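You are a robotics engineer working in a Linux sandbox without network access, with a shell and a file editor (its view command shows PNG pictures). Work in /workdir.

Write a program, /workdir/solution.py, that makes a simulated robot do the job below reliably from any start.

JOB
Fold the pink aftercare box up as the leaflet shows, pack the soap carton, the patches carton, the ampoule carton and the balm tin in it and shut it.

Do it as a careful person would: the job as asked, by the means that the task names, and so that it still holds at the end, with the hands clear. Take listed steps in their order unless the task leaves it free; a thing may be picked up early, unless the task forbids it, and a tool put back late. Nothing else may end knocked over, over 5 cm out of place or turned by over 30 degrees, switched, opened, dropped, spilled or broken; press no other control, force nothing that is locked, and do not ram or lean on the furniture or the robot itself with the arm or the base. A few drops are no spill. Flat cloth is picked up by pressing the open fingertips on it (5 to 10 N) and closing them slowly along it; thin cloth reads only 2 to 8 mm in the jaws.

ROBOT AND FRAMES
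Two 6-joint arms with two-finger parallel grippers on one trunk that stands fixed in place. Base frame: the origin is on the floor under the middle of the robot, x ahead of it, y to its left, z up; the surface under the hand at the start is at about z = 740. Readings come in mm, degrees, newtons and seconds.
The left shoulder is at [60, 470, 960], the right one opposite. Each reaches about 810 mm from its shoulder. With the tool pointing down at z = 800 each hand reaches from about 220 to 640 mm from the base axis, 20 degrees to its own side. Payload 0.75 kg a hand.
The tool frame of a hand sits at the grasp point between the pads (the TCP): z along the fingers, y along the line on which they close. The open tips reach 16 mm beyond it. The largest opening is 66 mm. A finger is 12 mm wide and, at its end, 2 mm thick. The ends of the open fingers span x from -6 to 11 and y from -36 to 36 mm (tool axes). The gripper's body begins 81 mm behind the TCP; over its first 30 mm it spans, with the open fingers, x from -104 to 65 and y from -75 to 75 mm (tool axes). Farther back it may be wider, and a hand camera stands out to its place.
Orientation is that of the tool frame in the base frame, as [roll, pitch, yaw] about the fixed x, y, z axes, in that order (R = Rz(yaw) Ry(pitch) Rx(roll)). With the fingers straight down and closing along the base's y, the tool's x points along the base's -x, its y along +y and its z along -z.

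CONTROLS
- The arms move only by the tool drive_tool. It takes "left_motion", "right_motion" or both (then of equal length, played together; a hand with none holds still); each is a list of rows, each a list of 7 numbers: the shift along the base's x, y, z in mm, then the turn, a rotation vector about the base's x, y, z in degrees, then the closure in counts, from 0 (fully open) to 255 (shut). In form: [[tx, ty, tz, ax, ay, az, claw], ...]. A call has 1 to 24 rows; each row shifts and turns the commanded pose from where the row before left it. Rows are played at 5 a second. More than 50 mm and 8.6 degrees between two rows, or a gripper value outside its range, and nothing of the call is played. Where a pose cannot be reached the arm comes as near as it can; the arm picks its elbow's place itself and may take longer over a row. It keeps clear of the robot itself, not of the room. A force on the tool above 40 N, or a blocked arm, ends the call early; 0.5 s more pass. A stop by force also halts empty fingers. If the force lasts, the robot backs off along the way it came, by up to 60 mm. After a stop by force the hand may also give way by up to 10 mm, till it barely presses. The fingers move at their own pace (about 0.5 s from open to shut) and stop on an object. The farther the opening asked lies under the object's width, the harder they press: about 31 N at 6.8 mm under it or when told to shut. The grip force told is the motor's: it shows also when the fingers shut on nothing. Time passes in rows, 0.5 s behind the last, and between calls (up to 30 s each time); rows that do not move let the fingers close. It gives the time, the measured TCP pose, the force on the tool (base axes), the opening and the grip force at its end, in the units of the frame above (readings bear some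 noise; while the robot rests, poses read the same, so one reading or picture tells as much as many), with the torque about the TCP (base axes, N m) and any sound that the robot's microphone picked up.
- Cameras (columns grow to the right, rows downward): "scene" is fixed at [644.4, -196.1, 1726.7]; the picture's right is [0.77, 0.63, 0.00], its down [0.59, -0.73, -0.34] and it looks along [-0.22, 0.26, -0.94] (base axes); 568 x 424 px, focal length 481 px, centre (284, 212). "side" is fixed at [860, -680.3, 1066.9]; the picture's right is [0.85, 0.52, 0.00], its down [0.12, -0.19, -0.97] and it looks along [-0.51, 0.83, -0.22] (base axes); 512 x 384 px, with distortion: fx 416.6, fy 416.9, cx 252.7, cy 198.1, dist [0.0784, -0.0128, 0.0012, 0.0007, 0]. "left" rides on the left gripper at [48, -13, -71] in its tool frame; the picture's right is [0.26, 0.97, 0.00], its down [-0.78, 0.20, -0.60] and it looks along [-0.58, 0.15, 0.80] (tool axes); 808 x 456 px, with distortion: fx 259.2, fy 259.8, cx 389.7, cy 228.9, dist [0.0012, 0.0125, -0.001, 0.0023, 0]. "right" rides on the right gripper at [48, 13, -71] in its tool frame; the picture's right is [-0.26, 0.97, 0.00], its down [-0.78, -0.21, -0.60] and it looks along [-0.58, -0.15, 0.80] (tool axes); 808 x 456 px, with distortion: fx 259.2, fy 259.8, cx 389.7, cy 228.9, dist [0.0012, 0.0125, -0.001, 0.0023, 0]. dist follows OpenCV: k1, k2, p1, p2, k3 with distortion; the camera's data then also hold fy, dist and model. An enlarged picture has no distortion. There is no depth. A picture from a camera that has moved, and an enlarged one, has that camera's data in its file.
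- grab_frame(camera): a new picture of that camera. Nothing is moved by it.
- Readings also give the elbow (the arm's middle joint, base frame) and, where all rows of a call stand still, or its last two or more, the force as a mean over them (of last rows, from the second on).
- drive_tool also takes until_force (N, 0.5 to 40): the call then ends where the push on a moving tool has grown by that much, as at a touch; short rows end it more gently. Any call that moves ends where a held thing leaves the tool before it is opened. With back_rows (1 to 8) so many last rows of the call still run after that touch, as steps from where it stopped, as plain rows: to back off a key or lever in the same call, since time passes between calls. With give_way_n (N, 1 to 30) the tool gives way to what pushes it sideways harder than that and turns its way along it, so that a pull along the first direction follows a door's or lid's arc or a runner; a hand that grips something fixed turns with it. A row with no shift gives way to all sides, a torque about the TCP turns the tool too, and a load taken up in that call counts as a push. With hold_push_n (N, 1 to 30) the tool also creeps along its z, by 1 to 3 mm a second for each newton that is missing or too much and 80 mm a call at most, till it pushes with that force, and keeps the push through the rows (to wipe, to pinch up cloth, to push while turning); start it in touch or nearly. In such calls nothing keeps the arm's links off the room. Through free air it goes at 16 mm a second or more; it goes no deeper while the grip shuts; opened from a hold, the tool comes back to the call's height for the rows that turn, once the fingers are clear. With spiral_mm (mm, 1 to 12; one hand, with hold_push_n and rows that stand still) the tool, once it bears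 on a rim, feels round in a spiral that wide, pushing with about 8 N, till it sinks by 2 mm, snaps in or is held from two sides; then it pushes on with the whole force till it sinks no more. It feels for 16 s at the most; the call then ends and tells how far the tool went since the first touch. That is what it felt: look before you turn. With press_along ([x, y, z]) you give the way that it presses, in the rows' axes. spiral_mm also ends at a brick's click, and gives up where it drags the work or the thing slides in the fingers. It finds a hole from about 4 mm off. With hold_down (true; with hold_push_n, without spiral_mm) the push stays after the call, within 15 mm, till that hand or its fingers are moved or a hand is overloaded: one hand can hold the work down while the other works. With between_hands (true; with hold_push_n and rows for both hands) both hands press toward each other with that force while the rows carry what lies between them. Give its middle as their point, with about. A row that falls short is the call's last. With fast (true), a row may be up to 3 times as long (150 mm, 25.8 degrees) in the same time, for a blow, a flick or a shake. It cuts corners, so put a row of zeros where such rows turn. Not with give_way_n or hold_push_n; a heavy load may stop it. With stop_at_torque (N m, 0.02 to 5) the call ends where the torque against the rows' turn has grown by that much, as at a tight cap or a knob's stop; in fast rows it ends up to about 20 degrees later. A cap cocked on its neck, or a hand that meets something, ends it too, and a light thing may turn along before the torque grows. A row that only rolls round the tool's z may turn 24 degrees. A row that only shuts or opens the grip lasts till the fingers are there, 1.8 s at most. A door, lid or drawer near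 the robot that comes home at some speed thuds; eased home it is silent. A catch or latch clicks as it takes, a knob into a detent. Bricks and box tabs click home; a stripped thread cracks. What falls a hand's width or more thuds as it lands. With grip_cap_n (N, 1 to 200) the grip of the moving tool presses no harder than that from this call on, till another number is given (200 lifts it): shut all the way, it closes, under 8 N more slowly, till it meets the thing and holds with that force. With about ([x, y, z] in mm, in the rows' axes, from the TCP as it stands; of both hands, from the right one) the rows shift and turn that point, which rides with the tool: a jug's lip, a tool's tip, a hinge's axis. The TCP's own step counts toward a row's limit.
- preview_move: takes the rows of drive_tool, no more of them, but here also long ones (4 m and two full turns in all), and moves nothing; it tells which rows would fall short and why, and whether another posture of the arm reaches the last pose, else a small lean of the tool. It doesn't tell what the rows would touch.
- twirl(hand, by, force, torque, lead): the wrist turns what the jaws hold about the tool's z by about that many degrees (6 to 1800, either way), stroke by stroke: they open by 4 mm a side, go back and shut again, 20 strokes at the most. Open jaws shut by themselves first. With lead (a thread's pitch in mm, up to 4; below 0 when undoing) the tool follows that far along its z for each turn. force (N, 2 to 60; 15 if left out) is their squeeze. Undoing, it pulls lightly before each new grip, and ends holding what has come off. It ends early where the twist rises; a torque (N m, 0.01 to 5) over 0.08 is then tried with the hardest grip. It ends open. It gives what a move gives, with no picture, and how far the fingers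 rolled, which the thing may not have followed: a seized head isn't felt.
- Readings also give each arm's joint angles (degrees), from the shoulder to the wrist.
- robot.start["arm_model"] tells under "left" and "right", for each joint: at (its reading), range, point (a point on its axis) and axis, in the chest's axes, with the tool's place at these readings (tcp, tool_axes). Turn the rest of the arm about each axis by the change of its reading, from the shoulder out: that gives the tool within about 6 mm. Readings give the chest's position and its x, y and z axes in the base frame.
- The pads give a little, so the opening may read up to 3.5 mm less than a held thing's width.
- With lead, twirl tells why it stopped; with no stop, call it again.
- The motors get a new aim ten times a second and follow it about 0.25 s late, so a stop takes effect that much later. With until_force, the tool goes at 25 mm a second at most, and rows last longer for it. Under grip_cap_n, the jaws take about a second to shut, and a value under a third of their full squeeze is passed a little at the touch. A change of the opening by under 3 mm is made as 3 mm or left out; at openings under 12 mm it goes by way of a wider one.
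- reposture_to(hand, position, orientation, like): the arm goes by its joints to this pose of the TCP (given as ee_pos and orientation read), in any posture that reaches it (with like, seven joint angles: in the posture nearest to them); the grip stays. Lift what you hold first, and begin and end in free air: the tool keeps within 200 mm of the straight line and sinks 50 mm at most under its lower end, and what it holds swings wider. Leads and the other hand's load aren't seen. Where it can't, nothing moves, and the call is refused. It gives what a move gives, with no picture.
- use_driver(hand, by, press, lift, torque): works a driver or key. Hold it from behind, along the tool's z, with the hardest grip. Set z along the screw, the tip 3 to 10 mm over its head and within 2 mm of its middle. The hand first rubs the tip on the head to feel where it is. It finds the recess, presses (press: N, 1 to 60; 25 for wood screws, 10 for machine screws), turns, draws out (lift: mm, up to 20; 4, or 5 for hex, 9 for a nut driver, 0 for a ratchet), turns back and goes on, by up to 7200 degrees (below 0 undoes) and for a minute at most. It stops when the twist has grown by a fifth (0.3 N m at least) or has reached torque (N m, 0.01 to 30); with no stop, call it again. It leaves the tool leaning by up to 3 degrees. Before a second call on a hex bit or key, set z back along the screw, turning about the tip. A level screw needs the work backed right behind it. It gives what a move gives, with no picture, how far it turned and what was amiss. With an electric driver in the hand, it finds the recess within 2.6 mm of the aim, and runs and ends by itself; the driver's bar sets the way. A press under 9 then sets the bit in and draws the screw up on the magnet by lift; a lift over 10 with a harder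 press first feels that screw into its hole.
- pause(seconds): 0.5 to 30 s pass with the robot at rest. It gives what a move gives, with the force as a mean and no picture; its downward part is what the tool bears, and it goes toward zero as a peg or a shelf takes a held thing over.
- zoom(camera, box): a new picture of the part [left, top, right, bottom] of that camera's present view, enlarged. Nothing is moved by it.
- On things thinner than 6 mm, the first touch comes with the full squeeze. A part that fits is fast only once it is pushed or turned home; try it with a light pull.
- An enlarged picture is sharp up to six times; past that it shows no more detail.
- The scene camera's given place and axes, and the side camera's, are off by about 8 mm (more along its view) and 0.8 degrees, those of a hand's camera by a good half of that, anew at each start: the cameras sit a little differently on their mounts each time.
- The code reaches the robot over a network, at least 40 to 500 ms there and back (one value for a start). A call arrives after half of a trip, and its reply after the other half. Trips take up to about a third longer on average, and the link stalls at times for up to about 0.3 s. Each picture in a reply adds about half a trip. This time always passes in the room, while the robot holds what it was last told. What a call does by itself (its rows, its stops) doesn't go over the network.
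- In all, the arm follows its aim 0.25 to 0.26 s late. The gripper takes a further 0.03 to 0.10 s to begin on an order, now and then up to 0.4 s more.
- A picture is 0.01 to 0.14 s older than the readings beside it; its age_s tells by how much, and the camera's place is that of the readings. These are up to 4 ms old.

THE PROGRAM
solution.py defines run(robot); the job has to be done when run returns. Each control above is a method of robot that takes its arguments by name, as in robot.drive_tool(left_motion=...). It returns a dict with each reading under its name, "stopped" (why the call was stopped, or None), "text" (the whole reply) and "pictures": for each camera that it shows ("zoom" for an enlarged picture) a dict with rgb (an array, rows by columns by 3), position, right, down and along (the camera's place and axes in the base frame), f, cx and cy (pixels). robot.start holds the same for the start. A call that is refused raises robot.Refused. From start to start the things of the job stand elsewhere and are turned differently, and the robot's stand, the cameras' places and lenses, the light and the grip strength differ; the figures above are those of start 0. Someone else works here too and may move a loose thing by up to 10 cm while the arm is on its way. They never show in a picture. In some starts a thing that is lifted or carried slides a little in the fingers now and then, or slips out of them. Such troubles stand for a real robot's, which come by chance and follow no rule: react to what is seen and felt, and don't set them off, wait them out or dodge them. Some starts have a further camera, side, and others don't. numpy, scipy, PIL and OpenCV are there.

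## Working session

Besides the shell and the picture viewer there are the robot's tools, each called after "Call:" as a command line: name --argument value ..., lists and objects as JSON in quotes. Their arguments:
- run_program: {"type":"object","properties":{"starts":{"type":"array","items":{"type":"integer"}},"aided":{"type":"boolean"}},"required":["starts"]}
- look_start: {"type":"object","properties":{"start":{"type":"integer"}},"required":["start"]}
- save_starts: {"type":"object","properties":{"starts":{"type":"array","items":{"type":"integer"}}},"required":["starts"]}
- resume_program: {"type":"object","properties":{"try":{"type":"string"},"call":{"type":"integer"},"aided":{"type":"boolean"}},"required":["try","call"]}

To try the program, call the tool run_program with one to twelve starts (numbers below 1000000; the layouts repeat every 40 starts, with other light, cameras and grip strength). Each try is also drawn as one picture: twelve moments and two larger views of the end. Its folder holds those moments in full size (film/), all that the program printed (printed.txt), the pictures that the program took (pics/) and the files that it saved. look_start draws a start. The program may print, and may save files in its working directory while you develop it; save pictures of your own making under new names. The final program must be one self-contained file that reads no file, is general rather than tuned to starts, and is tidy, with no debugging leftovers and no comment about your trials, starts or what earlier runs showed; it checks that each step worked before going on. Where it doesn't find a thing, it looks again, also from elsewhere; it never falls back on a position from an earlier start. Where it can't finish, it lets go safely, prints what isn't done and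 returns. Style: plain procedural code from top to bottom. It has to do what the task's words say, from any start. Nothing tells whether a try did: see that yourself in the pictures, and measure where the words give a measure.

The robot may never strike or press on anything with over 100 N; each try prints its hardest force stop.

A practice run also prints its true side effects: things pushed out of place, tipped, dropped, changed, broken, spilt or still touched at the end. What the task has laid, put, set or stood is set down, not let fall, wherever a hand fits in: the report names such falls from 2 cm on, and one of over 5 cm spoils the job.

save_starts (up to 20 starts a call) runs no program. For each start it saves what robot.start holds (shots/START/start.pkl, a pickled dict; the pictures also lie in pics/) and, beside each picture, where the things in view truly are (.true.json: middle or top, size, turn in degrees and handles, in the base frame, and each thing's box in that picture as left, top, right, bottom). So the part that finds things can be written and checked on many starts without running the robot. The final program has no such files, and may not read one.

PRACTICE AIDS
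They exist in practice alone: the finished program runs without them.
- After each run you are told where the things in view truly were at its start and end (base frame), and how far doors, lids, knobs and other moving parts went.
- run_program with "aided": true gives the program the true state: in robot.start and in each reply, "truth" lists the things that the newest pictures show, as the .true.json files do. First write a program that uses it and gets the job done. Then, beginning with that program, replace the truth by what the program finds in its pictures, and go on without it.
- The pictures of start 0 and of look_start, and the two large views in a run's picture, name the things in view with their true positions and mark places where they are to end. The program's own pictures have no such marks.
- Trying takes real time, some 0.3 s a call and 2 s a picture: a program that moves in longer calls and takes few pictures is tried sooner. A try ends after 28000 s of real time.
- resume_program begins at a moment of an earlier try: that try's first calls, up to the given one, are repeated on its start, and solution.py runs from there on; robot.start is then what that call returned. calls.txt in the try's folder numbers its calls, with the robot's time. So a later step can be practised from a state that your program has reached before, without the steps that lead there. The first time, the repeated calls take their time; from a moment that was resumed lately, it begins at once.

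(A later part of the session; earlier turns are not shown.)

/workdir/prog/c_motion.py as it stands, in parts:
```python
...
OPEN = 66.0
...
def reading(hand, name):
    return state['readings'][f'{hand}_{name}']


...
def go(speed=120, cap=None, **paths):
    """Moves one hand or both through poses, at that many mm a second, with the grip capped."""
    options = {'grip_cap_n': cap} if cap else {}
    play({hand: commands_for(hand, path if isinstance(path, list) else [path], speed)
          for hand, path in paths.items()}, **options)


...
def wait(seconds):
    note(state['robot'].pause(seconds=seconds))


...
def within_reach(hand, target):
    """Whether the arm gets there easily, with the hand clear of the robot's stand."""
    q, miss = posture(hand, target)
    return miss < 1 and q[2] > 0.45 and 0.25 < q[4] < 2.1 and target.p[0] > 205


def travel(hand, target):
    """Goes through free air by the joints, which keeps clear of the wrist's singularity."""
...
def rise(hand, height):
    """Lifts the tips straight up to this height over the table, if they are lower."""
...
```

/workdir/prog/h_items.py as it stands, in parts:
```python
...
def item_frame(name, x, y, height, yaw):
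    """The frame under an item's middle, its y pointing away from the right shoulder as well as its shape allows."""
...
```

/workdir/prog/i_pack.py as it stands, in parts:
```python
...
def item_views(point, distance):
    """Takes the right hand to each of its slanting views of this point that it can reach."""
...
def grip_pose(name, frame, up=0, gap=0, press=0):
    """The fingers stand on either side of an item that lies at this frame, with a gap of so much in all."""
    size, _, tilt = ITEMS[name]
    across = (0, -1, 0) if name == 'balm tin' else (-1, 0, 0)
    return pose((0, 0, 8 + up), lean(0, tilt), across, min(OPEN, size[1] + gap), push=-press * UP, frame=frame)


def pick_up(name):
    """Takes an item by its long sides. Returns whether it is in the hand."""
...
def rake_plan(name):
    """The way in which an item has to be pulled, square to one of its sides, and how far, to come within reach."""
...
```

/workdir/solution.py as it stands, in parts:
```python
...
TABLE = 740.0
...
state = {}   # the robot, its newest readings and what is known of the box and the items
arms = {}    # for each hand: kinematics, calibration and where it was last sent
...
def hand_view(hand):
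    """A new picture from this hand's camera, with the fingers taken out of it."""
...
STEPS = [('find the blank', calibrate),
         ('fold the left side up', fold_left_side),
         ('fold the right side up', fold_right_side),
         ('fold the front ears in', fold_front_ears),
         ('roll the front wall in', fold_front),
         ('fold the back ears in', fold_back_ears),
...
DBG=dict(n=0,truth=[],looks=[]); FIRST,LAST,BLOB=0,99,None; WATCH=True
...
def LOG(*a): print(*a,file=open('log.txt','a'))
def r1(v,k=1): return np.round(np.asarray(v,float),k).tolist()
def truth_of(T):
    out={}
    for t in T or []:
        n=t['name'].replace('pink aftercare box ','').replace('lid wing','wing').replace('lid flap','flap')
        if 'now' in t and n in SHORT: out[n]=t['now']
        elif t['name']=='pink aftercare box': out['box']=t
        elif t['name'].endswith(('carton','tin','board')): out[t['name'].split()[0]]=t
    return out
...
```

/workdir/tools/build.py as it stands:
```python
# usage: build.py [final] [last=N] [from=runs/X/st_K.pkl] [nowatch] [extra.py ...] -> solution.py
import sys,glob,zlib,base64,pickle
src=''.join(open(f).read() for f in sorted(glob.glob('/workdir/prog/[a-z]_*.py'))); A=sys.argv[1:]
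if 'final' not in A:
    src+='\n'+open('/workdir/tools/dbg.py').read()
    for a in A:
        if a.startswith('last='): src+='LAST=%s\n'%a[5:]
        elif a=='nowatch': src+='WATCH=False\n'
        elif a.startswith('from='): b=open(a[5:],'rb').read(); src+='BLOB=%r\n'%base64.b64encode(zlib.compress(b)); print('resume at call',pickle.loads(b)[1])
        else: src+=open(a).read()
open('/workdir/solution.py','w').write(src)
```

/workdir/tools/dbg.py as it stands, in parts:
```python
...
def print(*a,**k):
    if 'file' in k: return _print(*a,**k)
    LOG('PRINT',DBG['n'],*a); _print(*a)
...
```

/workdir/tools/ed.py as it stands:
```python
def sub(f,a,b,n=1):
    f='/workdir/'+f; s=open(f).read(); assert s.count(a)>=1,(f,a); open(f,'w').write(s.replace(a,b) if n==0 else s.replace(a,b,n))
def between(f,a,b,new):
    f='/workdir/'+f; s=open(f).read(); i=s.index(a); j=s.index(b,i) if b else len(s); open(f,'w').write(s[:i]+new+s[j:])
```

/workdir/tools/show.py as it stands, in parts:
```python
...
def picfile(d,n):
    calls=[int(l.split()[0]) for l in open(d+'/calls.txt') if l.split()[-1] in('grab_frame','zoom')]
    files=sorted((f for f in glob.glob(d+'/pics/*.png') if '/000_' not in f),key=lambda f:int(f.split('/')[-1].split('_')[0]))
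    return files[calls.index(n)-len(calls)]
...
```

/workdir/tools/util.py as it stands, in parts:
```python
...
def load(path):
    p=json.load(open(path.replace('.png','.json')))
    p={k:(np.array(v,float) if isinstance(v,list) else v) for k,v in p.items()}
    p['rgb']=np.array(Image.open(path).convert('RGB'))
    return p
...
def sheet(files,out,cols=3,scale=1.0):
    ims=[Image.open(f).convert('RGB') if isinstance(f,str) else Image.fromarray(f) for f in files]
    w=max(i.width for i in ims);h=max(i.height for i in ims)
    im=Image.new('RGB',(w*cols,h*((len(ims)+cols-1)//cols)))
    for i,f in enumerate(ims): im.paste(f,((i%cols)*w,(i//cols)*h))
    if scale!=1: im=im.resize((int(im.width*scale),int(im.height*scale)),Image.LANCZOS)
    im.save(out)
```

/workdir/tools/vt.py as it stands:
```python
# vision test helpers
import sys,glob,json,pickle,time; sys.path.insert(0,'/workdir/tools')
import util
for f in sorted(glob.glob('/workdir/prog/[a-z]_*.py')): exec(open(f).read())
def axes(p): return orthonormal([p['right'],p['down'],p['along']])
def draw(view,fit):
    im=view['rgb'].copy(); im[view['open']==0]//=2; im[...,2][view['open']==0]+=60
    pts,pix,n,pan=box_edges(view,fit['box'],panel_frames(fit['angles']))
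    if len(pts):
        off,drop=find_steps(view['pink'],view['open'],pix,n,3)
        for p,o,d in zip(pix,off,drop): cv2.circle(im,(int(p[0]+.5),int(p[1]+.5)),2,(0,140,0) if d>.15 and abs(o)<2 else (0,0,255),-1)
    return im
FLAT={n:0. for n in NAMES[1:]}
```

```bash
cd /workdir && cat > /tmp/e4.py <<'E'
exec(open('/workdir/tools/ed.py').read())
sub('prog/c_motion.py',"return miss < 1 and q[2] > 0.45 and","return miss < 1 and q[1] < 1.13 and q[2] > 0.45 and")
E
python3 /tmp/e4.py; cat > exp/itemdata.py <<'E'

DATA=[]
def grab(tag):
    wait(0.5); v=hand_view('right'); DATA.append(dict(tag=tag,n=DBG['pic'],truth=DBG['truth'],box=state['box'],estimate=state['estimate'].copy(),mount=arms['right']['mount'],model=arms['right']['model'],readings={k:x for k,x in state['readings'].items() if k.startswith('right')},R=v['R'],t=v['t']))
    pickle.dump(DATA,open('items.pkl','wb'))
def collect():
    T=truth_of(state['robot'].start['truth']); b=T['box']; off=state['box'][1][:2]-b['centre'][:2]; LOG('off',r1(off))
    for x,y in SEARCH_SPOTS[:3]:
        for _ in islice(item_views(np.array([x,y,TABLE]),300),1): grab('over')
    for name in ITEMS:
        t=T[name.split()[0]]; state['items'][name]=fr=item_frame(name,*(t['centre'][:2]+off),8,t['yaw'])
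        for _ in islice(item_views(fr[1],190),1): grab('near '+name)
        if within_reach('right',grip_pose(name,fr)): travel('right',grip_pose(name,fr,55,OPEN)); grab('hover '+name)
        else: LOG('far',name,rake_plan(name)[1])
    global look_for
    look_for=lambda *a:True
    for name,d in (('soap carton',(-75,-10,0)),('balm tin',(-95,-60,0))):
        if rake_plan(name)[1]==0 and pick_up(name):
            LOG('picked',name,reading('right','gripper_width'),reading('right','grip_force')); fr=state['items'][name]
            go(80,right=grip_pose(name,fr,66)); grab('held '+name); fr=(fr[0],fr[1]+d); go(right=grip_pose(name,fr,60))
            arms['right']['holds']=None; go(right=[grip_pose(name,fr,60,10)]*4); rise('right',120)
            for _ in islice(item_views(fr[1],190),1): grab('dropped '+name)
STEPS[1:]=[('collect',collect)]
E
python3 tools/build.py nowatch exp/itemdata.py && python3 -c "import ast;ast.parse(open('solution.py').read())"
```

```text
(no output)
```

Call:
run_program --starts '[41,84,127,170,213,256,299,342]' --aided true

```text
start 41: the program ran to its end; ended at 147 s after 87 calls; force stops 0; side effects: ac soap was dropped, not set down; soap carton was let fall 6 cm into its place; picture: runs/058_start41/film.png
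truly, at the start (base frame, mm): pink aftercare box middle [326.0, 136.0, 741.0], turned -58.0 degrees; soap carton middle [455.0, -70.0, 758.0], turned -49.0 degrees; pink aftercare box inside top [327.0, 136.0, 743.0], turned -58.0 degrees; patches carton middle [603.0, -73.0, 757.0], turned -49.0 degrees; ampoule carton middle [537.0, 2.0, 757.0], turned -49.0 degrees; balm tin middle [521.0, -146.0, 757.0], turned -49.0 degrees; pink aftercare box back wall middle [404.0, 185.0, 741.0], turned to -0.0 degrees (shut 90.0, open 0.0); pink aftercare box left back ear middle [343.0, 279.0, 741.0], turned to 0.0 degrees (shut 90.0, open 0.0); pink aftercare box left side middle [266.0, 230.0, 741.0], turned to -0.0 degrees (shut 90.0, open 0.0); pink aftercare box lid middle [477.0, 231.0, 741.0], turned to -0.0 degrees (shut 90.0, open 0.0); pink aftercare box left lid wing middle [426.0, 318.0, 741.0], turned to 0.0 degrees (shut 90.0, open 0.0); pink aftercare box right back ear middle [463.0, 90.0, 741.0], turned to 0.0 degrees (shut 90.0, open 0.0); pink aftercare box right side middle [386.0, 41.0, 741.0], turned to -0.0 degrees (shut 90.0, open 0.0); pink aftercare box front wall middle [248.0, 86.0, 741.0], turned to -0.0 degrees (shut 90.0, open 0.0); pink aftercare box right lid wing middle [534.0, 148.0, 741.0], turned to 0.0 degrees (shut 90.0, open 0.0); pink aftercare box left front ear middle [188.0, 181.0, 741.0], turned to -0.0 degrees (shut 90.0, open 0.0)
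truly, at the end (base frame, mm): pink aftercare box middle [326.0, 136.0, 741.0], turned -58.0 degrees; soap carton middle [373.0, -86.0, 754.0], turned -48.0 degrees; pink aftercare box inside top [327.0, 136.0, 743.0], turned -58.0 degrees; patches carton middle [603.0, -73.0, 757.0], turned -49.0 degrees; ampoule carton middle [537.0, 2.0, 757.0], turned -49.0 degrees; balm tin middle [514.0, -82.0, 757.0], turned -51.0 degrees; aftercare board middle [529.0, -72.0, 744.0], turned -49.0 degrees; pink aftercare box right side middle [386.0, 41.0, 741.0], turned to -0.0 degrees (shut 90.0, open 0.0); pink aftercare box left back ear middle [343.0, 279.0, 741.0], turned to 0.0 degrees (shut 90.0, open 0.0); pink aftercare box right back ear middle [463.0, 90.0, 741.0], turned to 0.0 degrees (shut 90.0, open 0.0); pink aftercare box left side middle [266.0, 230.0, 741.0], turned to -0.0 degrees (shut 90.0, open 0.0); pink aftercare box right front ear middle [308.0, -9.0, 741.0], turned to -0.0 degrees (shut 90.0, open 0.0); pink aftercare box left lid wing middle [426.0, 318.0, 741.0], turned to 0.0 degrees (shut 90.0, open 0.0); pink aftercare box back wall middle [404.0, 185.0, 741.0], turned to -0.0 degrees (shut 90.0, open 0.0); pink aftercare box lid middle [477.0, 231.0, 741.0], turned to -0.0 degrees (shut 90.0, open 0.0); pink aftercare box left front ear middle [188.0, 181.0, 741.0], turned to -0.0 degrees (shut 90.0, open 0.0)
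truly, parts that move: pink aftercare box back wall turns from 90 (shut) to 0 (open) degrees: -0 at the start, -0 to -0 on the way, -0 at the end; pink aftercare box left back ear turns from 90 (shut) to 0 (open) degrees: 0 at the start, 0 to 0 on the way, 0 at the end; pink aftercare box left side turns from 90 (shut) to 0 (open) degrees: -0 at the start, -0 to -0 on the way, -0 at the end; pink aftercare box lid turns from 90 (shut) to 0 (open) degrees: -0 at the start, -0 to -0 on the way, -0 at the end; pink aftercare box left lid wing turns from 90 (shut) to 0 (open) degrees: 0 at the start, 0 to 0 on the way, 0 at the end; pink aftercare box right back ear turns from 90 (shut) to 0 (open) degrees: 0 at the start, 0 to 0 on the way, 0 at the end; pink aftercare box right side turns from 90 (shut) to 0 (open) degrees: -0 at the start, -0 to -0 on the way, -0 at the end; pink aftercare box front wall turns from 90 (shut) to 0 (open) degrees: -0 at the start, -0 to -0 on the way, -0 at the end

start 84: the program ran to its end; ended at 167 s after 95 calls; force stops 0; side effects: ac balm was dropped, not set down; ac soap was dropped, not set down; soap carton was let fall 6 cm into its place; balm tin was let fall 7 cm into its place; picture: runs/058_start84/film.png
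truly, at the start (base frame, mm): pink aftercare box middle [357.0, 155.0, 741.0], turned -40.0 degrees; soap carton middle [477.0, -90.0, 758.0], turned -49.0 degrees; pink aftercare box inside top [358.0, 156.0, 743.0], turned -40.0 degrees; patches carton middle [626.0, -93.0, 757.0], turned -49.0 degrees; ampoule carton middle [560.0, -18.0, 757.0], turned -49.0 degrees; balm tin middle [543.0, -165.0, 757.0], turned -49.0 degrees; pink aftercare box back wall middle [416.0, 226.0, 741.0], turned to -0.0 degrees (shut 90.0, open 0.0); pink aftercare box lid middle [472.0, 292.0, 741.0], turned to -0.0 degrees (shut 90.0, open 0.0); pink aftercare box left back ear middle [330.0, 297.0, 741.0], turned to 0.0 degrees (shut 90.0, open 0.0); pink aftercare box right back ear middle [501.0, 153.0, 741.0], turned to 0.0 degrees (shut 90.0, open 0.0); pink aftercare box left lid wing middle [397.0, 360.0, 741.0], turned to 0.0 degrees (shut 90.0, open 0.0); pink aftercare box left side middle [271.0, 227.0, 741.0], turned to -0.0 degrees (shut 90.0, open 0.0); pink aftercare box right lid wing middle [551.0, 229.0, 741.0], turned to 0.0 degrees (shut 90.0, open 0.0); pink aftercare box right side middle [442.0, 83.0, 741.0], turned to -0.0 degrees (shut 90.0, open 0.0); pink aftercare box lid flap middle [525.0, 355.0, 741.0], turned to 0.0 degrees (shut 90.0, open 0.0); pink aftercare box right front ear middle [383.0, 12.0, 741.0], turned to -0.0 degrees (shut 90.0, open 0.0)
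truly, at the end (base frame, mm): pink aftercare box middle [357.0, 155.0, 741.0], turned -40.0 degrees; soap carton middle [395.0, -106.0, 754.0], turned -51.0 degrees; pink aftercare box inside top [358.0, 156.0, 743.0], turned -40.0 degrees; patches carton middle [626.0, -93.0, 757.0], turned -49.0 degrees; ampoule carton middle [560.0, -18.0, 757.0], turned -49.0 degrees; balm tin middle [460.0, -212.0, 749.0], turned -49.0 degrees; aftercare board middle [552.0, -92.0, 744.0], turned -49.0 degrees; pink aftercare box left back ear middle [330.0, 297.0, 741.0], turned to 0.0 degrees (shut 90.0, open 0.0); pink aftercare box left side middle [271.0, 227.0, 741.0], turned to -0.0 degrees (shut 90.0, open 0.0); pink aftercare box back wall middle [416.0, 226.0, 741.0], turned to -0.0 degrees (shut 90.0, open 0.0); pink aftercare box left lid wing middle [397.0, 360.0, 741.0], turned to 0.0 degrees (shut 90.0, open 0.0); pink aftercare box right front ear middle [383.0, 12.0, 741.0], turned to -0.0 degrees (shut 90.0, open 0.0); pink aftercare box lid middle [472.0, 292.0, 741.0], turned to -0.0 degrees (shut 90.0, open 0.0); pink aftercare box left front ear middle [211.0, 157.0, 741.0], turned to -0.0 degrees (shut 90.0, open 0.0); pink aftercare box front wall middle [297.0, 85.0, 741.0], turned to -0.0 degrees (shut 90.0, open 0.0); pink aftercare box lid flap middle [525.0, 355.0, 741.0], turned to 0.0 degrees (shut 90.0, open 0.0)
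truly, parts that move: pink aftercare box back wall turns from 90 (shut) to 0 (open) degrees: -0 at the start, -0 to -0 on the way, -0 at the end; pink aftercare box lid turns from 90 (shut) to 0 (open) degrees: -0 at the start, -0 to -0 on the way, -0 at the end; pink aftercare box left back ear turns from 90 (shut) to 0 (open) degrees: 0 at the start, 0 to 0 on the way, 0 at the end; pink aftercare box right back ear turns from 90 (shut) to 0 (open) degrees: 0 at the start, 0 to 0 on the way, 0 at the end; pink aftercare box left lid wing turns from 90 (shut) to 0 (open) degrees: 0 at the start, 0 to 0 on the way, 0 at the end; pink aftercare box left side turns from 90 (shut) to 0 (open) degrees: -0 at the start, -0 to -0 on the way, -0 at the end; pink aftercare box right lid wing turns from 90 (shut) to 0 (open) degrees: 0 at the start, 0 to 0 on the way, 0 at the end; pink aftercare box right side turns from 90 (shut) to 0 (open) degrees: -0 at the start, -0 to -0 on the way, -0 at the end

start 127: the program ran to its end; ended at 153 s after 95 calls; force stops 0; side effects: ac soap was dropped, not set down; ac balm was dropped, not set down; soap carton was let fall 5 cm into its place; balm tin was let fall 7 cm into its place; picture: runs/058_start127/film.png
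truly, at the start (base frame, mm): pink aftercare box middle [324.0, 109.0, 741.0], turned -37.0 degrees; soap carton middle [486.0, -103.0, 758.0], turned -46.0 degrees; pink aftercare box inside top [325.0, 111.0, 743.0], turned -37.0 degrees; patches carton middle [634.0, -97.0, 757.0], turned -46.0 degrees; ampoule carton middle [564.0, -26.0, 757.0], turned -46.0 degrees; balm tin middle [556.0, -174.0, 757.0], turned -46.0 degrees; pink aftercare box right front ear middle [357.0, -32.0, 741.0], turned to -0.0 degrees (shut 90.0, open 0.0); pink aftercare box back wall middle [379.0, 183.0, 741.0], turned to -0.0 degrees (shut 90.0, open 0.0); pink aftercare box left side middle [234.0, 177.0, 741.0], turned to -0.0 degrees (shut 90.0, open 0.0); pink aftercare box left back ear middle [290.0, 250.0, 741.0], turned to 0.0 degrees (shut 90.0, open 0.0); pink aftercare box inner wall middle [234.0, -10.0, 741.0], turned to -0.0 degrees (shut 90.0, open 0.0); pink aftercare box wall top middle [251.0, 12.0, 741.0], turned to -0.0 degrees (shut 90.0, open 0.0); pink aftercare box front wall middle [268.0, 36.0, 741.0], turned to -0.0 degrees (shut 90.0, open 0.0); pink aftercare box lid middle [432.0, 252.0, 741.0], turned to -0.0 degrees (shut 90.0, open 0.0); pink aftercare box left front ear middle [179.0, 103.0, 741.0], turned to -0.0 degrees (shut 90.0, open 0.0); pink aftercare box left lid wing middle [353.0, 315.0, 741.0], turned to 0.0 degrees (shut 90.0, open 0.0)
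truly, at the end (base frame, mm): pink aftercare box middle [324.0, 109.0, 741.0], turned -37.0 degrees; soap carton middle [407.0, -121.0, 755.0], turned -46.0 degrees; pink aftercare box inside top [325.0, 111.0, 743.0], turned -37.0 degrees; patches carton middle [634.0, -97.0, 757.0], turned -46.0 degrees; ampoule carton middle [564.0, -26.0, 757.0], turned -46.0 degrees; balm tin middle [462.0, -234.0, 749.0], turned -46.0 degrees; aftercare board middle [560.0, -100.0, 744.0], turned -46.0 degrees; pink aftercare box right front ear middle [357.0, -32.0, 741.0], turned to -0.0 degrees (shut 90.0, open 0.0); pink aftercare box left lid wing middle [353.0, 315.0, 741.0], turned to 0.0 degrees (shut 90.0, open 0.0); pink aftercare box left back ear middle [290.0, 250.0, 741.0], turned to 0.0 degrees (shut 90.0, open 0.0); pink aftercare box lid middle [432.0, 252.0, 741.0], turned to -0.0 degrees (shut 90.0, open 0.0); pink aftercare box back wall middle [379.0, 183.0, 741.0], turned to -0.0 degrees (shut 90.0, open 0.0); pink aftercare box left side middle [234.0, 177.0, 741.0], turned to -0.0 degrees (shut 90.0, open 0.0); pink aftercare box lid flap middle [481.0, 318.0, 741.0], turned to 0.0 degrees (shut 90.0, open 0.0); pink aftercare box right side middle [413.0, 42.0, 741.0], turned to -0.0 degrees (shut 90.0, open 0.0); pink aftercare box inner wall middle [234.0, -10.0, 741.0], turned to -0.0 degrees (shut 90.0, open 0.0)
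truly, parts that move: pink aftercare box right front ear turns from 90 (shut) to 0 (open) degrees: -0 at the start, -0 to -0 on the way, -0 at the end; pink aftercare box back wall turns from 90 (shut) to 0 (open) degrees: -0 at the start, -0 to -0 on the way, -0 at the end; pink aftercare box left side turns from 90 (shut) to 0 (open) degrees: -0 at the start, -0 to -0 on the way, -0 at the end; pink aftercare box left back ear turns from 90 (shut) to 0 (open) degrees: 0 at the start, 0 to 0 on the way, 0 at the end; pink aftercare box inner wall turns from 90 (shut) to 0 (open) degrees: -0 at the start, -0 to -0 on the way, -0 at the end; pink aftercare box wall top turns from 90 (shut) to 0 (open) degrees: -0 at the start, -0 to -0 on the way, -0 at the end; pink aftercare box front wall turns from 90 (shut) to 0 (open) degrees: -0 at the start, -0 to -0 on the way, -0 at the end; pink aftercare box lid turns from 90 (shut) to 0 (open) degrees: -0 at the start, -0 to -0 on the way, -0 at the end

start 170: the program ran to its end; ended at 152 s after 95 calls; force stops 0; side effects: ac soap was dropped, not set down; ac balm was dropped, not set down; soap carton was let fall 6 cm into its place; balm tin was let fall 6 cm into its place; picture: runs/058_start170/film.png
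truly, at the start (base frame, mm): pink aftercare box middle [334.0, 114.0, 741.0], turned -63.0 degrees; soap carton middle [483.0, -84.0, 758.0], turned -49.0 degrees; pink aftercare box inside top [335.0, 114.0, 743.0], turned -63.0 degrees; patches carton middle [631.0, -88.0, 757.0], turned -49.0 degrees; ampoule carton middle [566.0, -12.0, 757.0], turned -49.0 degrees; balm tin middle [548.0, -160.0, 757.0], turned -49.0 degrees; pink aftercare box right front ear middle [302.0, -28.0, 741.0], turned to -0.0 degrees (shut 90.0, open 0.0); pink aftercare box right side middle [385.0, 14.0, 741.0], turned to -0.0 degrees (shut 90.0, open 0.0); pink aftercare box front wall middle [251.0, 72.0, 741.0], turned to -0.0 degrees (shut 90.0, open 0.0); pink aftercare box wall top middle [226.0, 59.0, 741.0], turned to -0.0 degrees (shut 90.0, open 0.0); pink aftercare box inner wall middle [200.0, 46.0, 741.0], turned to -0.0 degrees (shut 90.0, open 0.0); pink aftercare box left front ear middle [200.0, 171.0, 741.0], turned to -0.0 degrees (shut 90.0, open 0.0); pink aftercare box left side middle [283.0, 214.0, 741.0], turned to -0.0 degrees (shut 90.0, open 0.0); aftercare board middle [557.0, -86.0, 744.0], turned -49.0 degrees; pink aftercare box right back ear middle [466.0, 56.0, 741.0], turned to 0.0 degrees (shut 90.0, open 0.0); pink aftercare box back wall middle [416.0, 156.0, 741.0], turned to -0.0 degrees (shut 90.0, open 0.0)
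truly, at the end (base frame, mm): pink aftercare box middle [334.0, 114.0, 741.0], turned -63.0 degrees; soap carton middle [402.0, -100.0, 754.0], turned -50.0 degrees; pink aftercare box inside top [335.0, 114.0, 743.0], turned -63.0 degrees; patches carton middle [631.0, -88.0, 757.0], turned -49.0 degrees; ampoule carton middle [566.0, -12.0, 757.0], turned -49.0 degrees; balm tin middle [453.0, -235.0, 749.0], turned -64.0 degrees; aftercare board middle [557.0, -86.0, 744.0], turned -49.0 degrees; pink aftercare box left back ear middle [364.0, 255.0, 741.0], turned to 0.0 degrees (shut 90.0, open 0.0); pink aftercare box right front ear middle [302.0, -28.0, 741.0], turned to -0.0 degrees (shut 90.0, open 0.0); pink aftercare box left side middle [283.0, 214.0, 741.0], turned to -0.0 degrees (shut 90.0, open 0.0); pink aftercare box right side middle [385.0, 14.0, 741.0], turned to -0.0 degrees (shut 90.0, open 0.0); pink aftercare box left lid wing middle [450.0, 286.0, 741.0], turned to 0.0 degrees (shut 90.0, open 0.0); pink aftercare box back wall middle [416.0, 156.0, 741.0], turned to -0.0 degrees (shut 90.0, open 0.0); pink aftercare box left front ear middle [200.0, 171.0, 741.0], turned to -0.0 degrees (shut 90.0, open 0.0); pink aftercare box lid middle [493.0, 195.0, 741.0], turned to -0.0 degrees (shut 90.0, open 0.0); pink aftercare box right back ear middle [466.0, 56.0, 741.0], turned to 0.0 degrees (shut 90.0, open 0.0)
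truly, parts that move: pink aftercare box right front ear turns from 90 (shut) to 0 (open) degrees: -0 at the start, -0 to -0 on the way, -0 at the end; pink aftercare box right side turns from 90 (shut) to 0 (open) degrees: -0 at the start, -0 to -0 on the way, -0 at the end; pink aftercare box front wall turns from 90 (shut) to 0 (open) degrees: -0 at the start, -0 to -0 on the way, -0 at the end; pink aftercare box wall top turns from 90 (shut) to 0 (open) degrees: -0 at the start, -0 to -0 on the way, -0 at the end; pink aftercare box inner wall turns from 90 (shut) to 0 (open) degrees: -0 at the start, -0 to -0 on the way, -0 at the end; pink aftercare box left front ear turns from 90 (shut) to 0 (open) degrees: -0 at the start, -0 to -0 on the way, -0 at the end; pink aftercare box left side turns from 90 (shut) to 0 (open) degrees: -0 at the start, -0 to -0 on the way, -0 at the end; pink aftercare box right back ear turns from 90 (shut) to 0 (open) degrees: 0 at the start, 0 to 0 on the way, 0 at the end

start 213: the program ran to its end; ended at 171 s after 95 calls; force stops 0; side effects: ac soap was dropped, not set down; ac balm was dropped, not set down; soap carton was let fall 6 cm into its place; balm tin was let fall 6 cm into its place; picture: runs/058_start213/film.png
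truly, at the start (base frame, mm): pink aftercare box middle [356.0, 116.0, 741.0], turned -48.0 degrees; soap carton middle [468.0, -81.0, 758.0], turned -48.0 degrees; pink aftercare box inside top [357.0, 117.0, 743.0], turned -48.0 degrees; patches carton middle [616.0, -83.0, 757.0], turned -48.0 degrees; ampoule carton middle [550.0, -8.0, 757.0], turned -48.0 degrees; balm tin middle [534.0, -156.0, 757.0], turned -48.0 degrees; pink aftercare box front wall middle [288.0, 54.0, 741.0], turned to -0.0 degrees (shut 90.0, open 0.0); pink aftercare box wall top middle [266.0, 35.0, 741.0], turned to -0.0 degrees (shut 90.0, open 0.0); pink aftercare box left side middle [281.0, 199.0, 741.0], turned to -0.0 degrees (shut 90.0, open 0.0); pink aftercare box back wall middle [425.0, 178.0, 741.0], turned to -0.0 degrees (shut 90.0, open 0.0); pink aftercare box right side middle [431.0, 32.0, 741.0], turned to -0.0 degrees (shut 90.0, open 0.0); pink aftercare box inner wall middle [245.0, 16.0, 741.0], turned to -0.0 degrees (shut 90.0, open 0.0); pink aftercare box left front ear middle [213.0, 137.0, 741.0], turned to -0.0 degrees (shut 90.0, open 0.0); pink aftercare box right front ear middle [362.0, -29.0, 741.0], turned to -0.0 degrees (shut 90.0, open 0.0); pink aftercare box left back ear middle [349.0, 260.0, 741.0], turned to 0.0 degrees (shut 90.0, open 0.0); pink aftercare box right back ear middle [499.0, 94.0, 741.0], turned to 0.0 degrees (shut 90.0, open 0.0)
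truly, at the end (base frame, mm): pink aftercare box middle [356.0, 116.0, 741.0], turned -48.0 degrees; soap carton middle [387.0, -96.0, 755.0], turned -48.0 degrees; pink aftercare box inside top [357.0, 117.0, 743.0], turned -48.0 degrees; patches carton middle [616.0, -83.0, 757.0], turned -48.0 degrees; ampoule carton middle [550.0, -8.0, 757.0], turned -48.0 degrees; balm tin middle [442.0, -218.0, 749.0], turned -48.0 degrees; aftercare board middle [542.0, -82.0, 744.0], turned -48.0 degrees; pink aftercare box right front ear middle [362.0, -29.0, 741.0], turned to -0.0 degrees (shut 90.0, open 0.0); pink aftercare box left back ear middle [349.0, 260.0, 741.0], turned to 0.0 degrees (shut 90.0, open 0.0); pink aftercare box left side middle [281.0, 199.0, 741.0], turned to -0.0 degrees (shut 90.0, open 0.0); pink aftercare box left lid wing middle [424.0, 313.0, 741.0], turned to 0.0 degrees (shut 90.0, open 0.0); pink aftercare box right side middle [431.0, 32.0, 741.0], turned to -0.0 degrees (shut 90.0, open 0.0); pink aftercare box back wall middle [425.0, 178.0, 741.0], turned to -0.0 degrees (shut 90.0, open 0.0); pink aftercare box lid middle [489.0, 236.0, 741.0], turned to -0.0 degrees (shut 90.0, open 0.0); pink aftercare box left front ear middle [213.0, 137.0, 741.0], turned to -0.0 degrees (shut 90.0, open 0.0); pink aftercare box inner wall middle [245.0, 16.0, 741.0], turned to -0.0 degrees (shut 90.0, open 0.0)
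truly, parts that move: pink aftercare box front wall turns from 90 (shut) to 0 (open) degrees: -0 at the start, -0 to -0 on the way, -0 at the end; pink aftercare box wall top turns from 90 (shut) to 0 (open) degrees: -0 at the start, -0 to -0 on the way, -0 at the end; pink aftercare box left side turns from 90 (shut) to 0 (open) degrees: -0 at the start, -0 to -0 on the way, -0 at the end; pink aftercare box back wall turns from 90 (shut) to 0 (open) degrees: -0 at the start, -0 to -0 on the way, -0 at the end; pink aftercare box right side turns from 90 (shut) to 0 (open) degrees: -0 at the start, -0 to -0 on the way, -0 at the end; pink aftercare box inner wall turns from 90 (shut) to 0 (open) degrees: -0 at the start, -0 to -0 on the way, -0 at the end; pink aftercare box left front ear turns from 90 (shut) to 0 (open) degrees: -0 at the start, -0 to -0 on the way, -0 at the end; pink aftercare box right front ear turns from 90 (shut) to 0 (open) degrees: -0 at the start, -0 to -0 on the way, -0 at the end

start 256: the program ran to its end; ended at 156 s after 95 calls; force stops 0; side effects: ac balm was dropped, not set down; ac soap was dropped, not set down; soap carton was let fall 6 cm into its place; balm tin was let fall 7 cm into its place; picture: runs/058_start256/film.png
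truly, at the start (base frame, mm): pink aftercare box middle [357.0, 135.0, 741.0], turned -55.0 degrees; soap carton middle [478.0, -84.0, 758.0], turned -40.0 degrees; pink aftercare box inside top [359.0, 136.0, 743.0], turned -55.0 degrees; patches carton middle [625.0, -65.0, 757.0], turned -40.0 degrees; ampoule carton middle [549.0, 0.0, 757.0], turned -40.0 degrees; balm tin middle [554.0, -149.0, 757.0], turned -40.0 degrees; pink aftercare box front wall middle [282.0, 82.0, 741.0], turned to -0.0 degrees (shut 90.0, open 0.0); pink aftercare box wall top middle [258.0, 65.0, 741.0], turned to -0.0 degrees (shut 90.0, open 0.0); pink aftercare box left side middle [293.0, 227.0, 741.0], turned to -0.0 degrees (shut 90.0, open 0.0); pink aftercare box back wall middle [433.0, 188.0, 741.0], turned to -0.0 degrees (shut 90.0, open 0.0); pink aftercare box left front ear middle [217.0, 173.0, 741.0], turned to -0.0 degrees (shut 90.0, open 0.0); pink aftercare box right side middle [422.0, 44.0, 741.0], turned to -0.0 degrees (shut 90.0, open 0.0); pink aftercare box inner wall middle [235.0, 49.0, 741.0], turned to -0.0 degrees (shut 90.0, open 0.0); pink aftercare box right front ear middle [347.0, -10.0, 741.0], turned to -0.0 degrees (shut 90.0, open 0.0); pink aftercare box left back ear middle [368.0, 280.0, 741.0], turned to 0.0 degrees (shut 90.0, open 0.0); pink aftercare box right back ear middle [497.0, 97.0, 741.0], turned to 0.0 degrees (shut 90.0, open 0.0)
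truly, at the end (base frame, mm): pink aftercare box middle [357.0, 135.0, 741.0], turned -55.0 degrees; soap carton middle [398.0, -104.0, 755.0], turned -37.0 degrees; pink aftercare box inside top [359.0, 136.0, 743.0], turned -55.0 degrees; patches carton middle [625.0, -65.0, 757.0], turned -40.0 degrees; ampoule carton middle [549.0, 0.0, 757.0], turned -40.0 degrees; balm tin middle [465.0, -212.0, 749.0], turned -41.0 degrees; aftercare board middle [551.0, -75.0, 744.0], turned -40.0 degrees; pink aftercare box right front ear middle [347.0, -10.0, 741.0], turned to -0.0 degrees (shut 90.0, open 0.0); pink aftercare box left back ear middle [368.0, 280.0, 741.0], turned to 0.0 degrees (shut 90.0, open 0.0); pink aftercare box left side middle [293.0, 227.0, 741.0], turned to -0.0 degrees (shut 90.0, open 0.0); pink aftercare box left lid wing middle [448.0, 323.0, 741.0], turned to 0.0 degrees (shut 90.0, open 0.0); pink aftercare box back wall middle [433.0, 188.0, 741.0], turned to -0.0 degrees (shut 90.0, open 0.0); pink aftercare box right side middle [422.0, 44.0, 741.0], turned to -0.0 degrees (shut 90.0, open 0.0); pink aftercare box left front ear middle [217.0, 173.0, 741.0], turned to -0.0 degrees (shut 90.0, open 0.0); pink aftercare box lid middle [504.0, 239.0, 741.0], turned to -0.0 degrees (shut 90.0, open 0.0); pink aftercare box front wall middle [282.0, 82.0, 741.0], turned to -0.0 degrees (shut 90.0, open 0.0)
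truly, parts that move: pink aftercare box front wall turns from 90 (shut) to 0 (open) degrees: -0 at the start, -0 to -0 on the way, -0 at the end; pink aftercare box wall top turns from 90 (shut) to 0 (open) degrees: -0 at the start, -0 to -0 on the way, -0 at the end; pink aftercare box left side turns from 90 (shut) to 0 (open) degrees: -0 at the start, -0 to -0 on the way, -0 at the end; pink aftercare box back wall turns from 90 (shut) to 0 (open) degrees: -0 at the start, -0 to -0 on the way, -0 at the end; pink aftercare box left front ear turns from 90 (shut) to 0 (open) degrees: -0 at the start, -0 to -0 on the way, -0 at the end; pink aftercare box right side turns from 90 (shut) to 0 (open) degrees: -0 at the start, -0 to -0 on the way, -0 at the end; pink aftercare box inner wall turns from 90 (shut) to 0 (open) degrees: -0 at the start, -0 to -0 on the way, -0 at the end; pink aftercare box right front ear turns from 90 (shut) to 0 (open) degrees: -0 at the start, -0 to -0 on the way, -0 at the end

start 299: the program ran to its end; ended at 142 s after 87 calls; force stops 0; side effects: ac balm on the floor; ac balm was dropped, not set down; picture: runs/058_start299/film.png
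truly, at the start (base frame, mm): pink aftercare box middle [367.0, 133.0, 741.0], turned -46.0 degrees; soap carton middle [457.0, -101.0, 758.0], turned -43.0 degrees; pink aftercare box inside top [368.0, 134.0, 743.0], turned -46.0 degrees; patches carton middle [605.0, -89.0, 757.0], turned -43.0 degrees; ampoule carton middle [533.0, -20.0, 757.0], turned -43.0 degrees; balm tin middle [530.0, -169.0, 757.0], turned -43.0 degrees; pink aftercare box left side middle [290.0, 214.0, 741.0], turned to -0.0 degrees (shut 90.0, open 0.0); pink aftercare box front wall middle [300.0, 69.0, 741.0], turned to -0.0 degrees (shut 90.0, open 0.0); pink aftercare box left front ear middle [223.0, 150.0, 741.0], turned to -0.0 degrees (shut 90.0, open 0.0); pink aftercare box right front ear middle [377.0, -12.0, 741.0], turned to -0.0 degrees (shut 90.0, open 0.0); pink aftercare box wall top middle [279.0, 49.0, 741.0], turned to -0.0 degrees (shut 90.0, open 0.0); pink aftercare box back wall middle [434.0, 196.0, 741.0], turned to -0.0 degrees (shut 90.0, open 0.0); pink aftercare box left back ear middle [357.0, 277.0, 741.0], turned to 0.0 degrees (shut 90.0, open 0.0); pink aftercare box inner wall middle [259.0, 30.0, 741.0], turned to -0.0 degrees (shut 90.0, open 0.0); pink aftercare box right side middle [444.0, 52.0, 741.0], turned to -0.0 degrees (shut 90.0, open 0.0); aftercare board middle [531.0, -95.0, 744.0], turned -43.0 degrees
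truly, at the end (base frame, mm): pink aftercare box middle [367.0, 133.0, 741.0], turned -46.0 degrees; soap carton middle [497.0, -97.0, 769.0], turned -59.0 degrees; pink aftercare box inside top [368.0, 134.0, 743.0], turned -46.0 degrees; patches carton middle [605.0, -89.0, 757.0], turned -43.0 degrees; ampoule carton middle [533.0, -20.0, 757.0], turned -43.0 degrees; balm tin middle [-224.0, -893.0, 9.0], turned -44.0 degrees; aftercare board middle [531.0, -95.0, 744.0], turned -43.0 degrees; pink aftercare box left back ear middle [357.0, 277.0, 741.0], turned to 0.0 degrees (shut 90.0, open 0.0); pink aftercare box right front ear middle [377.0, -12.0, 741.0], turned to -0.0 degrees (shut 90.0, open 0.0); pink aftercare box left side middle [290.0, 214.0, 741.0], turned to -0.0 degrees (shut 90.0, open 0.0); pink aftercare box left lid wing middle [430.0, 332.0, 741.0], turned to 0.0 degrees (shut 90.0, open 0.0); pink aftercare box back wall middle [434.0, 196.0, 741.0], turned to -0.0 degrees (shut 90.0, open 0.0); pink aftercare box left front ear middle [223.0, 150.0, 741.0], turned to -0.0 degrees (shut 90.0, open 0.0); pink aftercare box lid middle [497.0, 256.0, 741.0], turned to -0.0 degrees (shut 90.0, open 0.0); pink aftercare box right side middle [444.0, 52.0, 741.0], turned to -0.0 degrees (shut 90.0, open 0.0); pink aftercare box front wall middle [300.0, 69.0, 741.0], turned to -0.0 degrees (shut 90.0, open 0.0)
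truly, parts that move: pink aftercare box left side turns from 90 (shut) to 0 (open) degrees: -0 at the start, -0 to -0 on the way, -0 at the end; pink aftercare box front wall turns from 90 (shut) to 0 (open) degrees: -0 at the start, -0 to -0 on the way, -0 at the end; pink aftercare box left front ear turns from 90 (shut) to 0 (open) degrees: -0 at the start, -0 to -0 on the way, -0 at the end; pink aftercare box right front ear turns from 90 (shut) to 0 (open) degrees: -0 at the start, -0 to -0 on the way, -0 at the end; pink aftercare box wall top turns from 90 (shut) to 0 (open) degrees: -0 at the start, -0 to -0 on the way, -0 at the end; pink aftercare box back wall turns from 90 (shut) to 0 (open) degrees: -0 at the start, -0 to -0 on the way, -0 at the end; pink aftercare box left back ear turns from 90 (shut) to 0 (open) degrees: 0 at the start, 0 to 0 on the way, 0 at the end; pink aftercare box inner wall turns from 90 (shut) to 0 (open) degrees: -0 at the start, -0 to -0 on the way, -0 at the end

start 342: the program ran to its end; ended at 173 s after 95 calls; force stops 0; side effects: ac soap was dropped, not set down; ac balm was dropped, not set down; soap carton was let fall 6 cm into its place; balm tin was let fall 6 cm into its place; picture: runs/058_start342/film.png
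truly, at the start (base frame, mm): pink aftercare box middle [315.0, 140.0, 741.0], turned -63.0 degrees; soap carton middle [481.0, -87.0, 758.0], turned -51.0 degrees; pink aftercare box inside top [316.0, 140.0, 743.0], turned -63.0 degrees; patches carton middle [629.0, -96.0, 757.0], turned -51.0 degrees; ampoule carton middle [566.0, -18.0, 757.0], turned -51.0 degrees; balm tin middle [543.0, -165.0, 757.0], turned -51.0 degrees; pink aftercare box back wall middle [397.0, 182.0, 741.0], turned to -0.0 degrees (shut 90.0, open 0.0); pink aftercare box left back ear middle [345.0, 281.0, 741.0], turned to 0.0 degrees (shut 90.0, open 0.0); pink aftercare box lid middle [474.0, 222.0, 741.0], turned to -0.0 degrees (shut 90.0, open 0.0); pink aftercare box left side middle [263.0, 239.0, 741.0], turned to -0.0 degrees (shut 90.0, open 0.0); pink aftercare box left lid wing middle [430.0, 313.0, 741.0], turned to 0.0 degrees (shut 90.0, open 0.0); pink aftercare box right back ear middle [448.0, 82.0, 741.0], turned to 0.0 degrees (shut 90.0, open 0.0); pink aftercare box right side middle [366.0, 40.0, 741.0], turned to -0.0 degrees (shut 90.0, open 0.0); pink aftercare box right lid wing middle [523.0, 134.0, 741.0], turned to 0.0 degrees (shut 90.0, open 0.0); pink aftercare box front wall middle [233.0, 97.0, 741.0], turned to -0.0 degrees (shut 90.0, open 0.0); pink aftercare box lid flap middle [547.0, 260.0, 741.0], turned to 0.0 degrees (shut 90.0, open 0.0)
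truly, at the end (base frame, mm): pink aftercare box middle [315.0, 140.0, 741.0], turned -63.0 degrees; soap carton middle [397.0, -105.0, 754.0], turned -46.0 degrees; pink aftercare box inside top [316.0, 140.0, 743.0], turned -63.0 degrees; patches carton middle [629.0, -96.0, 757.0], turned -51.0 degrees; ampoule carton middle [566.0, -18.0, 757.0], turned -51.0 degrees; balm tin middle [462.0, -234.0, 749.0], turned -102.0 degrees; aftercare board middle [555.0, -91.0, 744.0], turned -51.0 degrees; pink aftercare box left back ear middle [345.0, 281.0, 741.0], turned to 0.0 degrees (shut 90.0, open 0.0); pink aftercare box left side middle [263.0, 239.0, 741.0], turned to -0.0 degrees (shut 90.0, open 0.0); pink aftercare box left lid wing middle [430.0, 313.0, 741.0], turned to 0.0 degrees (shut 90.0, open 0.0); pink aftercare box back wall middle [397.0, 182.0, 741.0], turned to -0.0 degrees (shut 90.0, open 0.0); pink aftercare box right front ear middle [284.0, -2.0, 741.0], turned to -0.0 degrees (shut 90.0, open 0.0); pink aftercare box lid middle [474.0, 222.0, 741.0], turned to -0.0 degrees (shut 90.0, open 0.0); pink aftercare box left front ear middle [181.0, 196.0, 741.0], turned to -0.0 degrees (shut 90.0, open 0.0); pink aftercare box right side middle [366.0, 40.0, 741.0], turned to -0.0 degrees (shut 90.0, open 0.0); pink aftercare box front wall middle [233.0, 97.0, 741.0], turned to -0.0 degrees (shut 90.0, open 0.0)
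truly, parts that move: pink aftercare box back wall turns from 90 (shut) to 0 (open) degrees: -0 at the start, -0 to -0 on the way, -0 at the end; pink aftercare box left back ear turns from 90 (shut) to 0 (open) degrees: 0 at the start, 0 to 0 on the way, 0 at the end; pink aftercare box lid turns from 90 (shut) to 0 (open) degrees: -0 at the start, -0 to -0 on the way, -0 at the end; pink aftercare box left side turns from 90 (shut) to 0 (open) degrees: -0 at the start, -0 to -0 on the way, -0 at the end; pink aftercare box left lid wing turns from 90 (shut) to 0 (open) degrees: 0 at the start, 0 to 0 on the way, 0 at the end; pink aftercare box right back ear turns from 90 (shut) to 0 (open) degrees: 0 at the start, 0 to 0 on the way, 0 at the end; pink aftercare box right side turns from 90 (shut) to 0 (open) degrees: -0 at the start, -0 to -0 on the way, -0 at the end; pink aftercare box right lid wing turns from 90 (shut) to 0 (open) degrees: 0 at the start, 0 to 0 on the way, 0 at the end
```

```bash
cd /workdir && for s in 41 299; do echo == $s; tail -n +2 runs/058_start$s/log.txt; done; python3 - <<'E'
import pickle,numpy as np
for s in (41,299):
    D=pickle.load(open(f'/workdir/runs/058_start{s}/items.pkl','rb'))
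    for d in D: print(s,d['n'],d['tag'],{k:(v['centre'],v['yaw'],v.get('tilt')) for k,v in d['truth'].items() if k in(('balm',) if s==41 else ('soap',))})
E
grep -A12 "^6[0-9] " runs/058_start299/trace.txt | cut -c1-150 | head -14
```

```text
== 41
  offsets [0.0, -0.1, 0.3, -0.2, -0.5, 0.9, 0.2, 0.1, -0.1, -0.2, 0.0, 0.2]
STEP 1 collect call 44 t 76
off [-0.9, -0.7]
far patches carton 70
far ampoule carton 90
picked soap carton 42.7 8.1
END call 87 t 147
== 299
  offsets [-0.1, -0.0, 0.3, -2.7, -0.0, 1.3, -0.6, -0.4, 0.5, 2.4, -0.0, -1.6]
STEP 1 collect call 44 t 76
off [-2.1, 1.7]
far patches carton 65
far ampoule carton 75
picked balm tin 44.6 9.2
  TEXT 83 ['heard: thud, thud']
END call 87 t 142
41 47 over {'balm': ([521.0, -146.0, 757.0], -49.0, 0)}
41 50 over {'balm': ([521.0, -146.0, 757.0], -49.0, 0)}
41 53 over {'balm': ([521.0, -146.0, 757.0], -49.0, 0)}
41 56 near soap carton {'balm': ([521.0, -146.0, 757.0], -49.0, 0)}
41 59 hover soap carton {'balm': ([521.0, -146.0, 757.0], -49.0, 0)}
41 62 near patches carton {'balm': ([521.0, -146.0, 757.0], -49.0, 0)}
41 65 near ampoule carton {'balm': ([521.0, -146.0, 757.0], -49.0, 0)}
41 68 near balm tin {'balm': ([521.0, -146.0, 757.0], -49.0, 0)}
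41 71 hover balm tin {'balm': ([521.0, -146.0, 757.0], -49.0, 0)}
41 77 held soap carton {'balm': ([521.0, -146.0, 757.0], -49.0, 0)}
41 83 dropped soap carton {'balm': ([521.0, -146.0, 757.0], -49.0, 0)}
299 47 over {'soap': ([457.0, -101.0, 758.0], -43.0, 0)}
299 50 over {'soap': ([457.0, -101.0, 758.0], -43.0, 0)}
299 53 over {'soap': ([457.0, -101.0, 758.0], -43.0, 0)}
299 56 near soap carton {'soap': ([457.0, -101.0, 758.0], -43.0, 0)}
299 59 hover soap carton {'soap': ([505.0, -88.0, 758.0], -42.0, 0)}
299 62 near patches carton {'soap': ([505.0, -88.0, 758.0], -42.0, 0)}
299 65 near ampoule carton {'soap': ([505.0, -88.0, 758.0], -42.0, 0)}
299 68 near balm tin {'soap': ([505.0, -88.0, 758.0], -42.0, 0)}
299 71 hover balm tin {'soap': ([505.0, -88.0, 758.0], -42.0, 0)}
299 81 held balm tin {'soap': ([497.0, -97.0, 769.0], -59.0, 90)}
299 87 dropped balm tin {'soap': ([497.0, -97.0, 769.0], -59.0, 90)}
60 travel  r [318.1, -22.2, 96.3] off [-0.6, 0.9, 2.1] F [-3.0, -12.0, 0.0] w 65.9/66 g 0.0
61 grab  l [-133.3, 72.6, 246.7] off [-1.4, 0.5, 2.7] F [1.0, 1.0, -4.0] w 65.9/66 g 0.1 r [318.1, -22.2, 96.3] off [-0.5, 0.9, 2.1] F [-2.0, -7.0, 1.
63 travel  r [224.0, -27.3, 94.3] off [-1.5, 0.9, 0.0] F [-1.0, 12.0, -2.0] w 65.9/66 g 0.1
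64 grab  l [-133.2, 72.6, 246.7] off [-1.3, 0.4, 2.7] F [-0.0, 1.0, -3.0] w 65.9/66 g 0.1 r [224.0, -27.4, 94.1] off [-1.5, 0.7, -0.2] F [-1.0, 13.0, 
66 travel  r [323.5, -132.6, 92.7] off [0.3, -0.2, -1.5] F [1.0, 7.0, -3.0] w 65.9/66 g 0.2
67 grab  l [-133.2, 72.6, 246.7] off [-1.3, 0.4, 2.7] F [1.0, -0.0, -2.0] w 65.9/66 g 0.0 r [323.5, -132.9, 92.5] off [0.3, -0.6, -1.7] F [-0.0, 8.0, 
69 travel  r [332.1, -91.6, 70.5] off [0.9, -1.2, -0.4] F [-2.0, -10.0, 2.0] w 65.9/66 g 0.0
70 grab  l [-133.2, 72.6, 246.7] off [-1.3, 0.4, 2.7] F [0.0, 1.0, -2.0] w 65.9/66 g 0.0 r [331.9, -91.6, 70.5] off [0.7, -1.2, -0.5] F [-2.0, -10.0, 
72 travel  r [230.8, -97.8, 70.2] off [-0.6, -1.4, -0.9] F [-0.0, 9.0, -2.0] w 65.9/66 g 0.0
73 pick_up  r [231.2, -94.4, 24.2] off [-0.2, 1.8, 8.2] F [1.0, -2.0, 11.0] w 55.3/56 g 0.0
74 pick_up  r [230.6, -97.3, 15.5] off [-0.7, -0.9, -0.5] F [1.0, 2.0, 1.0] w 0.0/42 g 15.5
75 pick_up  r [231.4, -96.6, 96.7] off [-0.1, -0.3, 0.7] F [1.0, -1.0, -4.0] w 56.0/56 g 0.1
76 travel  r [331.7, -90.3, 71.1] off [0.6, 0.1, 0.1] F [-3.0, -8.0, 1.0] w 65.9/66 g 0.0
77 pick_up  r [331.6, -91.3, 16.9] off [0.4, -0.8, 0.9] F [0.0, 2.0, 2.0] w 60.0/60 g 0.0
```

```bash
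cd /workdir && cat > tools/it.py <<'E'
# item test helpers
import sys; ARGS=sys.argv[1:]; sys.argv=sys.argv[:1]
exec(open('/workdir/tools/show.py').read())
def item_view(d,rec):
    pic=util.load(picfile(d,rec['n']))
    class Rb:
        def grab_frame(s,camera): return {'pictures':{camera:pic}}
        def pause(s,seconds): return {**rec['readings'],'text':''}
    state.update(clicks=0,robot=Rb(),readings=rec['readings'],box=rec['box'],estimate=rec['estimate'].copy(),items={},angles=rec.get('angles',FLAT))
    arms['right']=dict(model=rec['model'],mount=rec['mount'],holds=None)
    return hand_view('right')
def records(pat):
    for d in sorted(glob.glob('/workdir/runs/'+pat)):
        try: D=pickle.load(open(d+'/items.pkl','rb'))
        except FileNotFoundError: continue
        for r in D: yield d,r
E
python3 - <<'E'
exec(open('/workdir/tools/it.py').read())
ims=[]
R=list(records('058*'))
for s,tags in ((41,['over','near soap carton','hover soap carton']),(84,['near patches carton','hover balm tin','held soap carton']),(256,['near soap carton','hover soap carton','dropped soap carton']),(299,['near balm tin','hover soap carton','near ampoule carton'])):
    for t in tags:
        d,r=[(d,r) for d,r in R if d.endswith('start%d'%s) and r['tag']==t][0]; ims.append(util.load(picfile(d,r['n']))['rgb'])
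util.sheet(ims,'/tmp/a.png',3,0.7)
E
```

```text
(no output)
```

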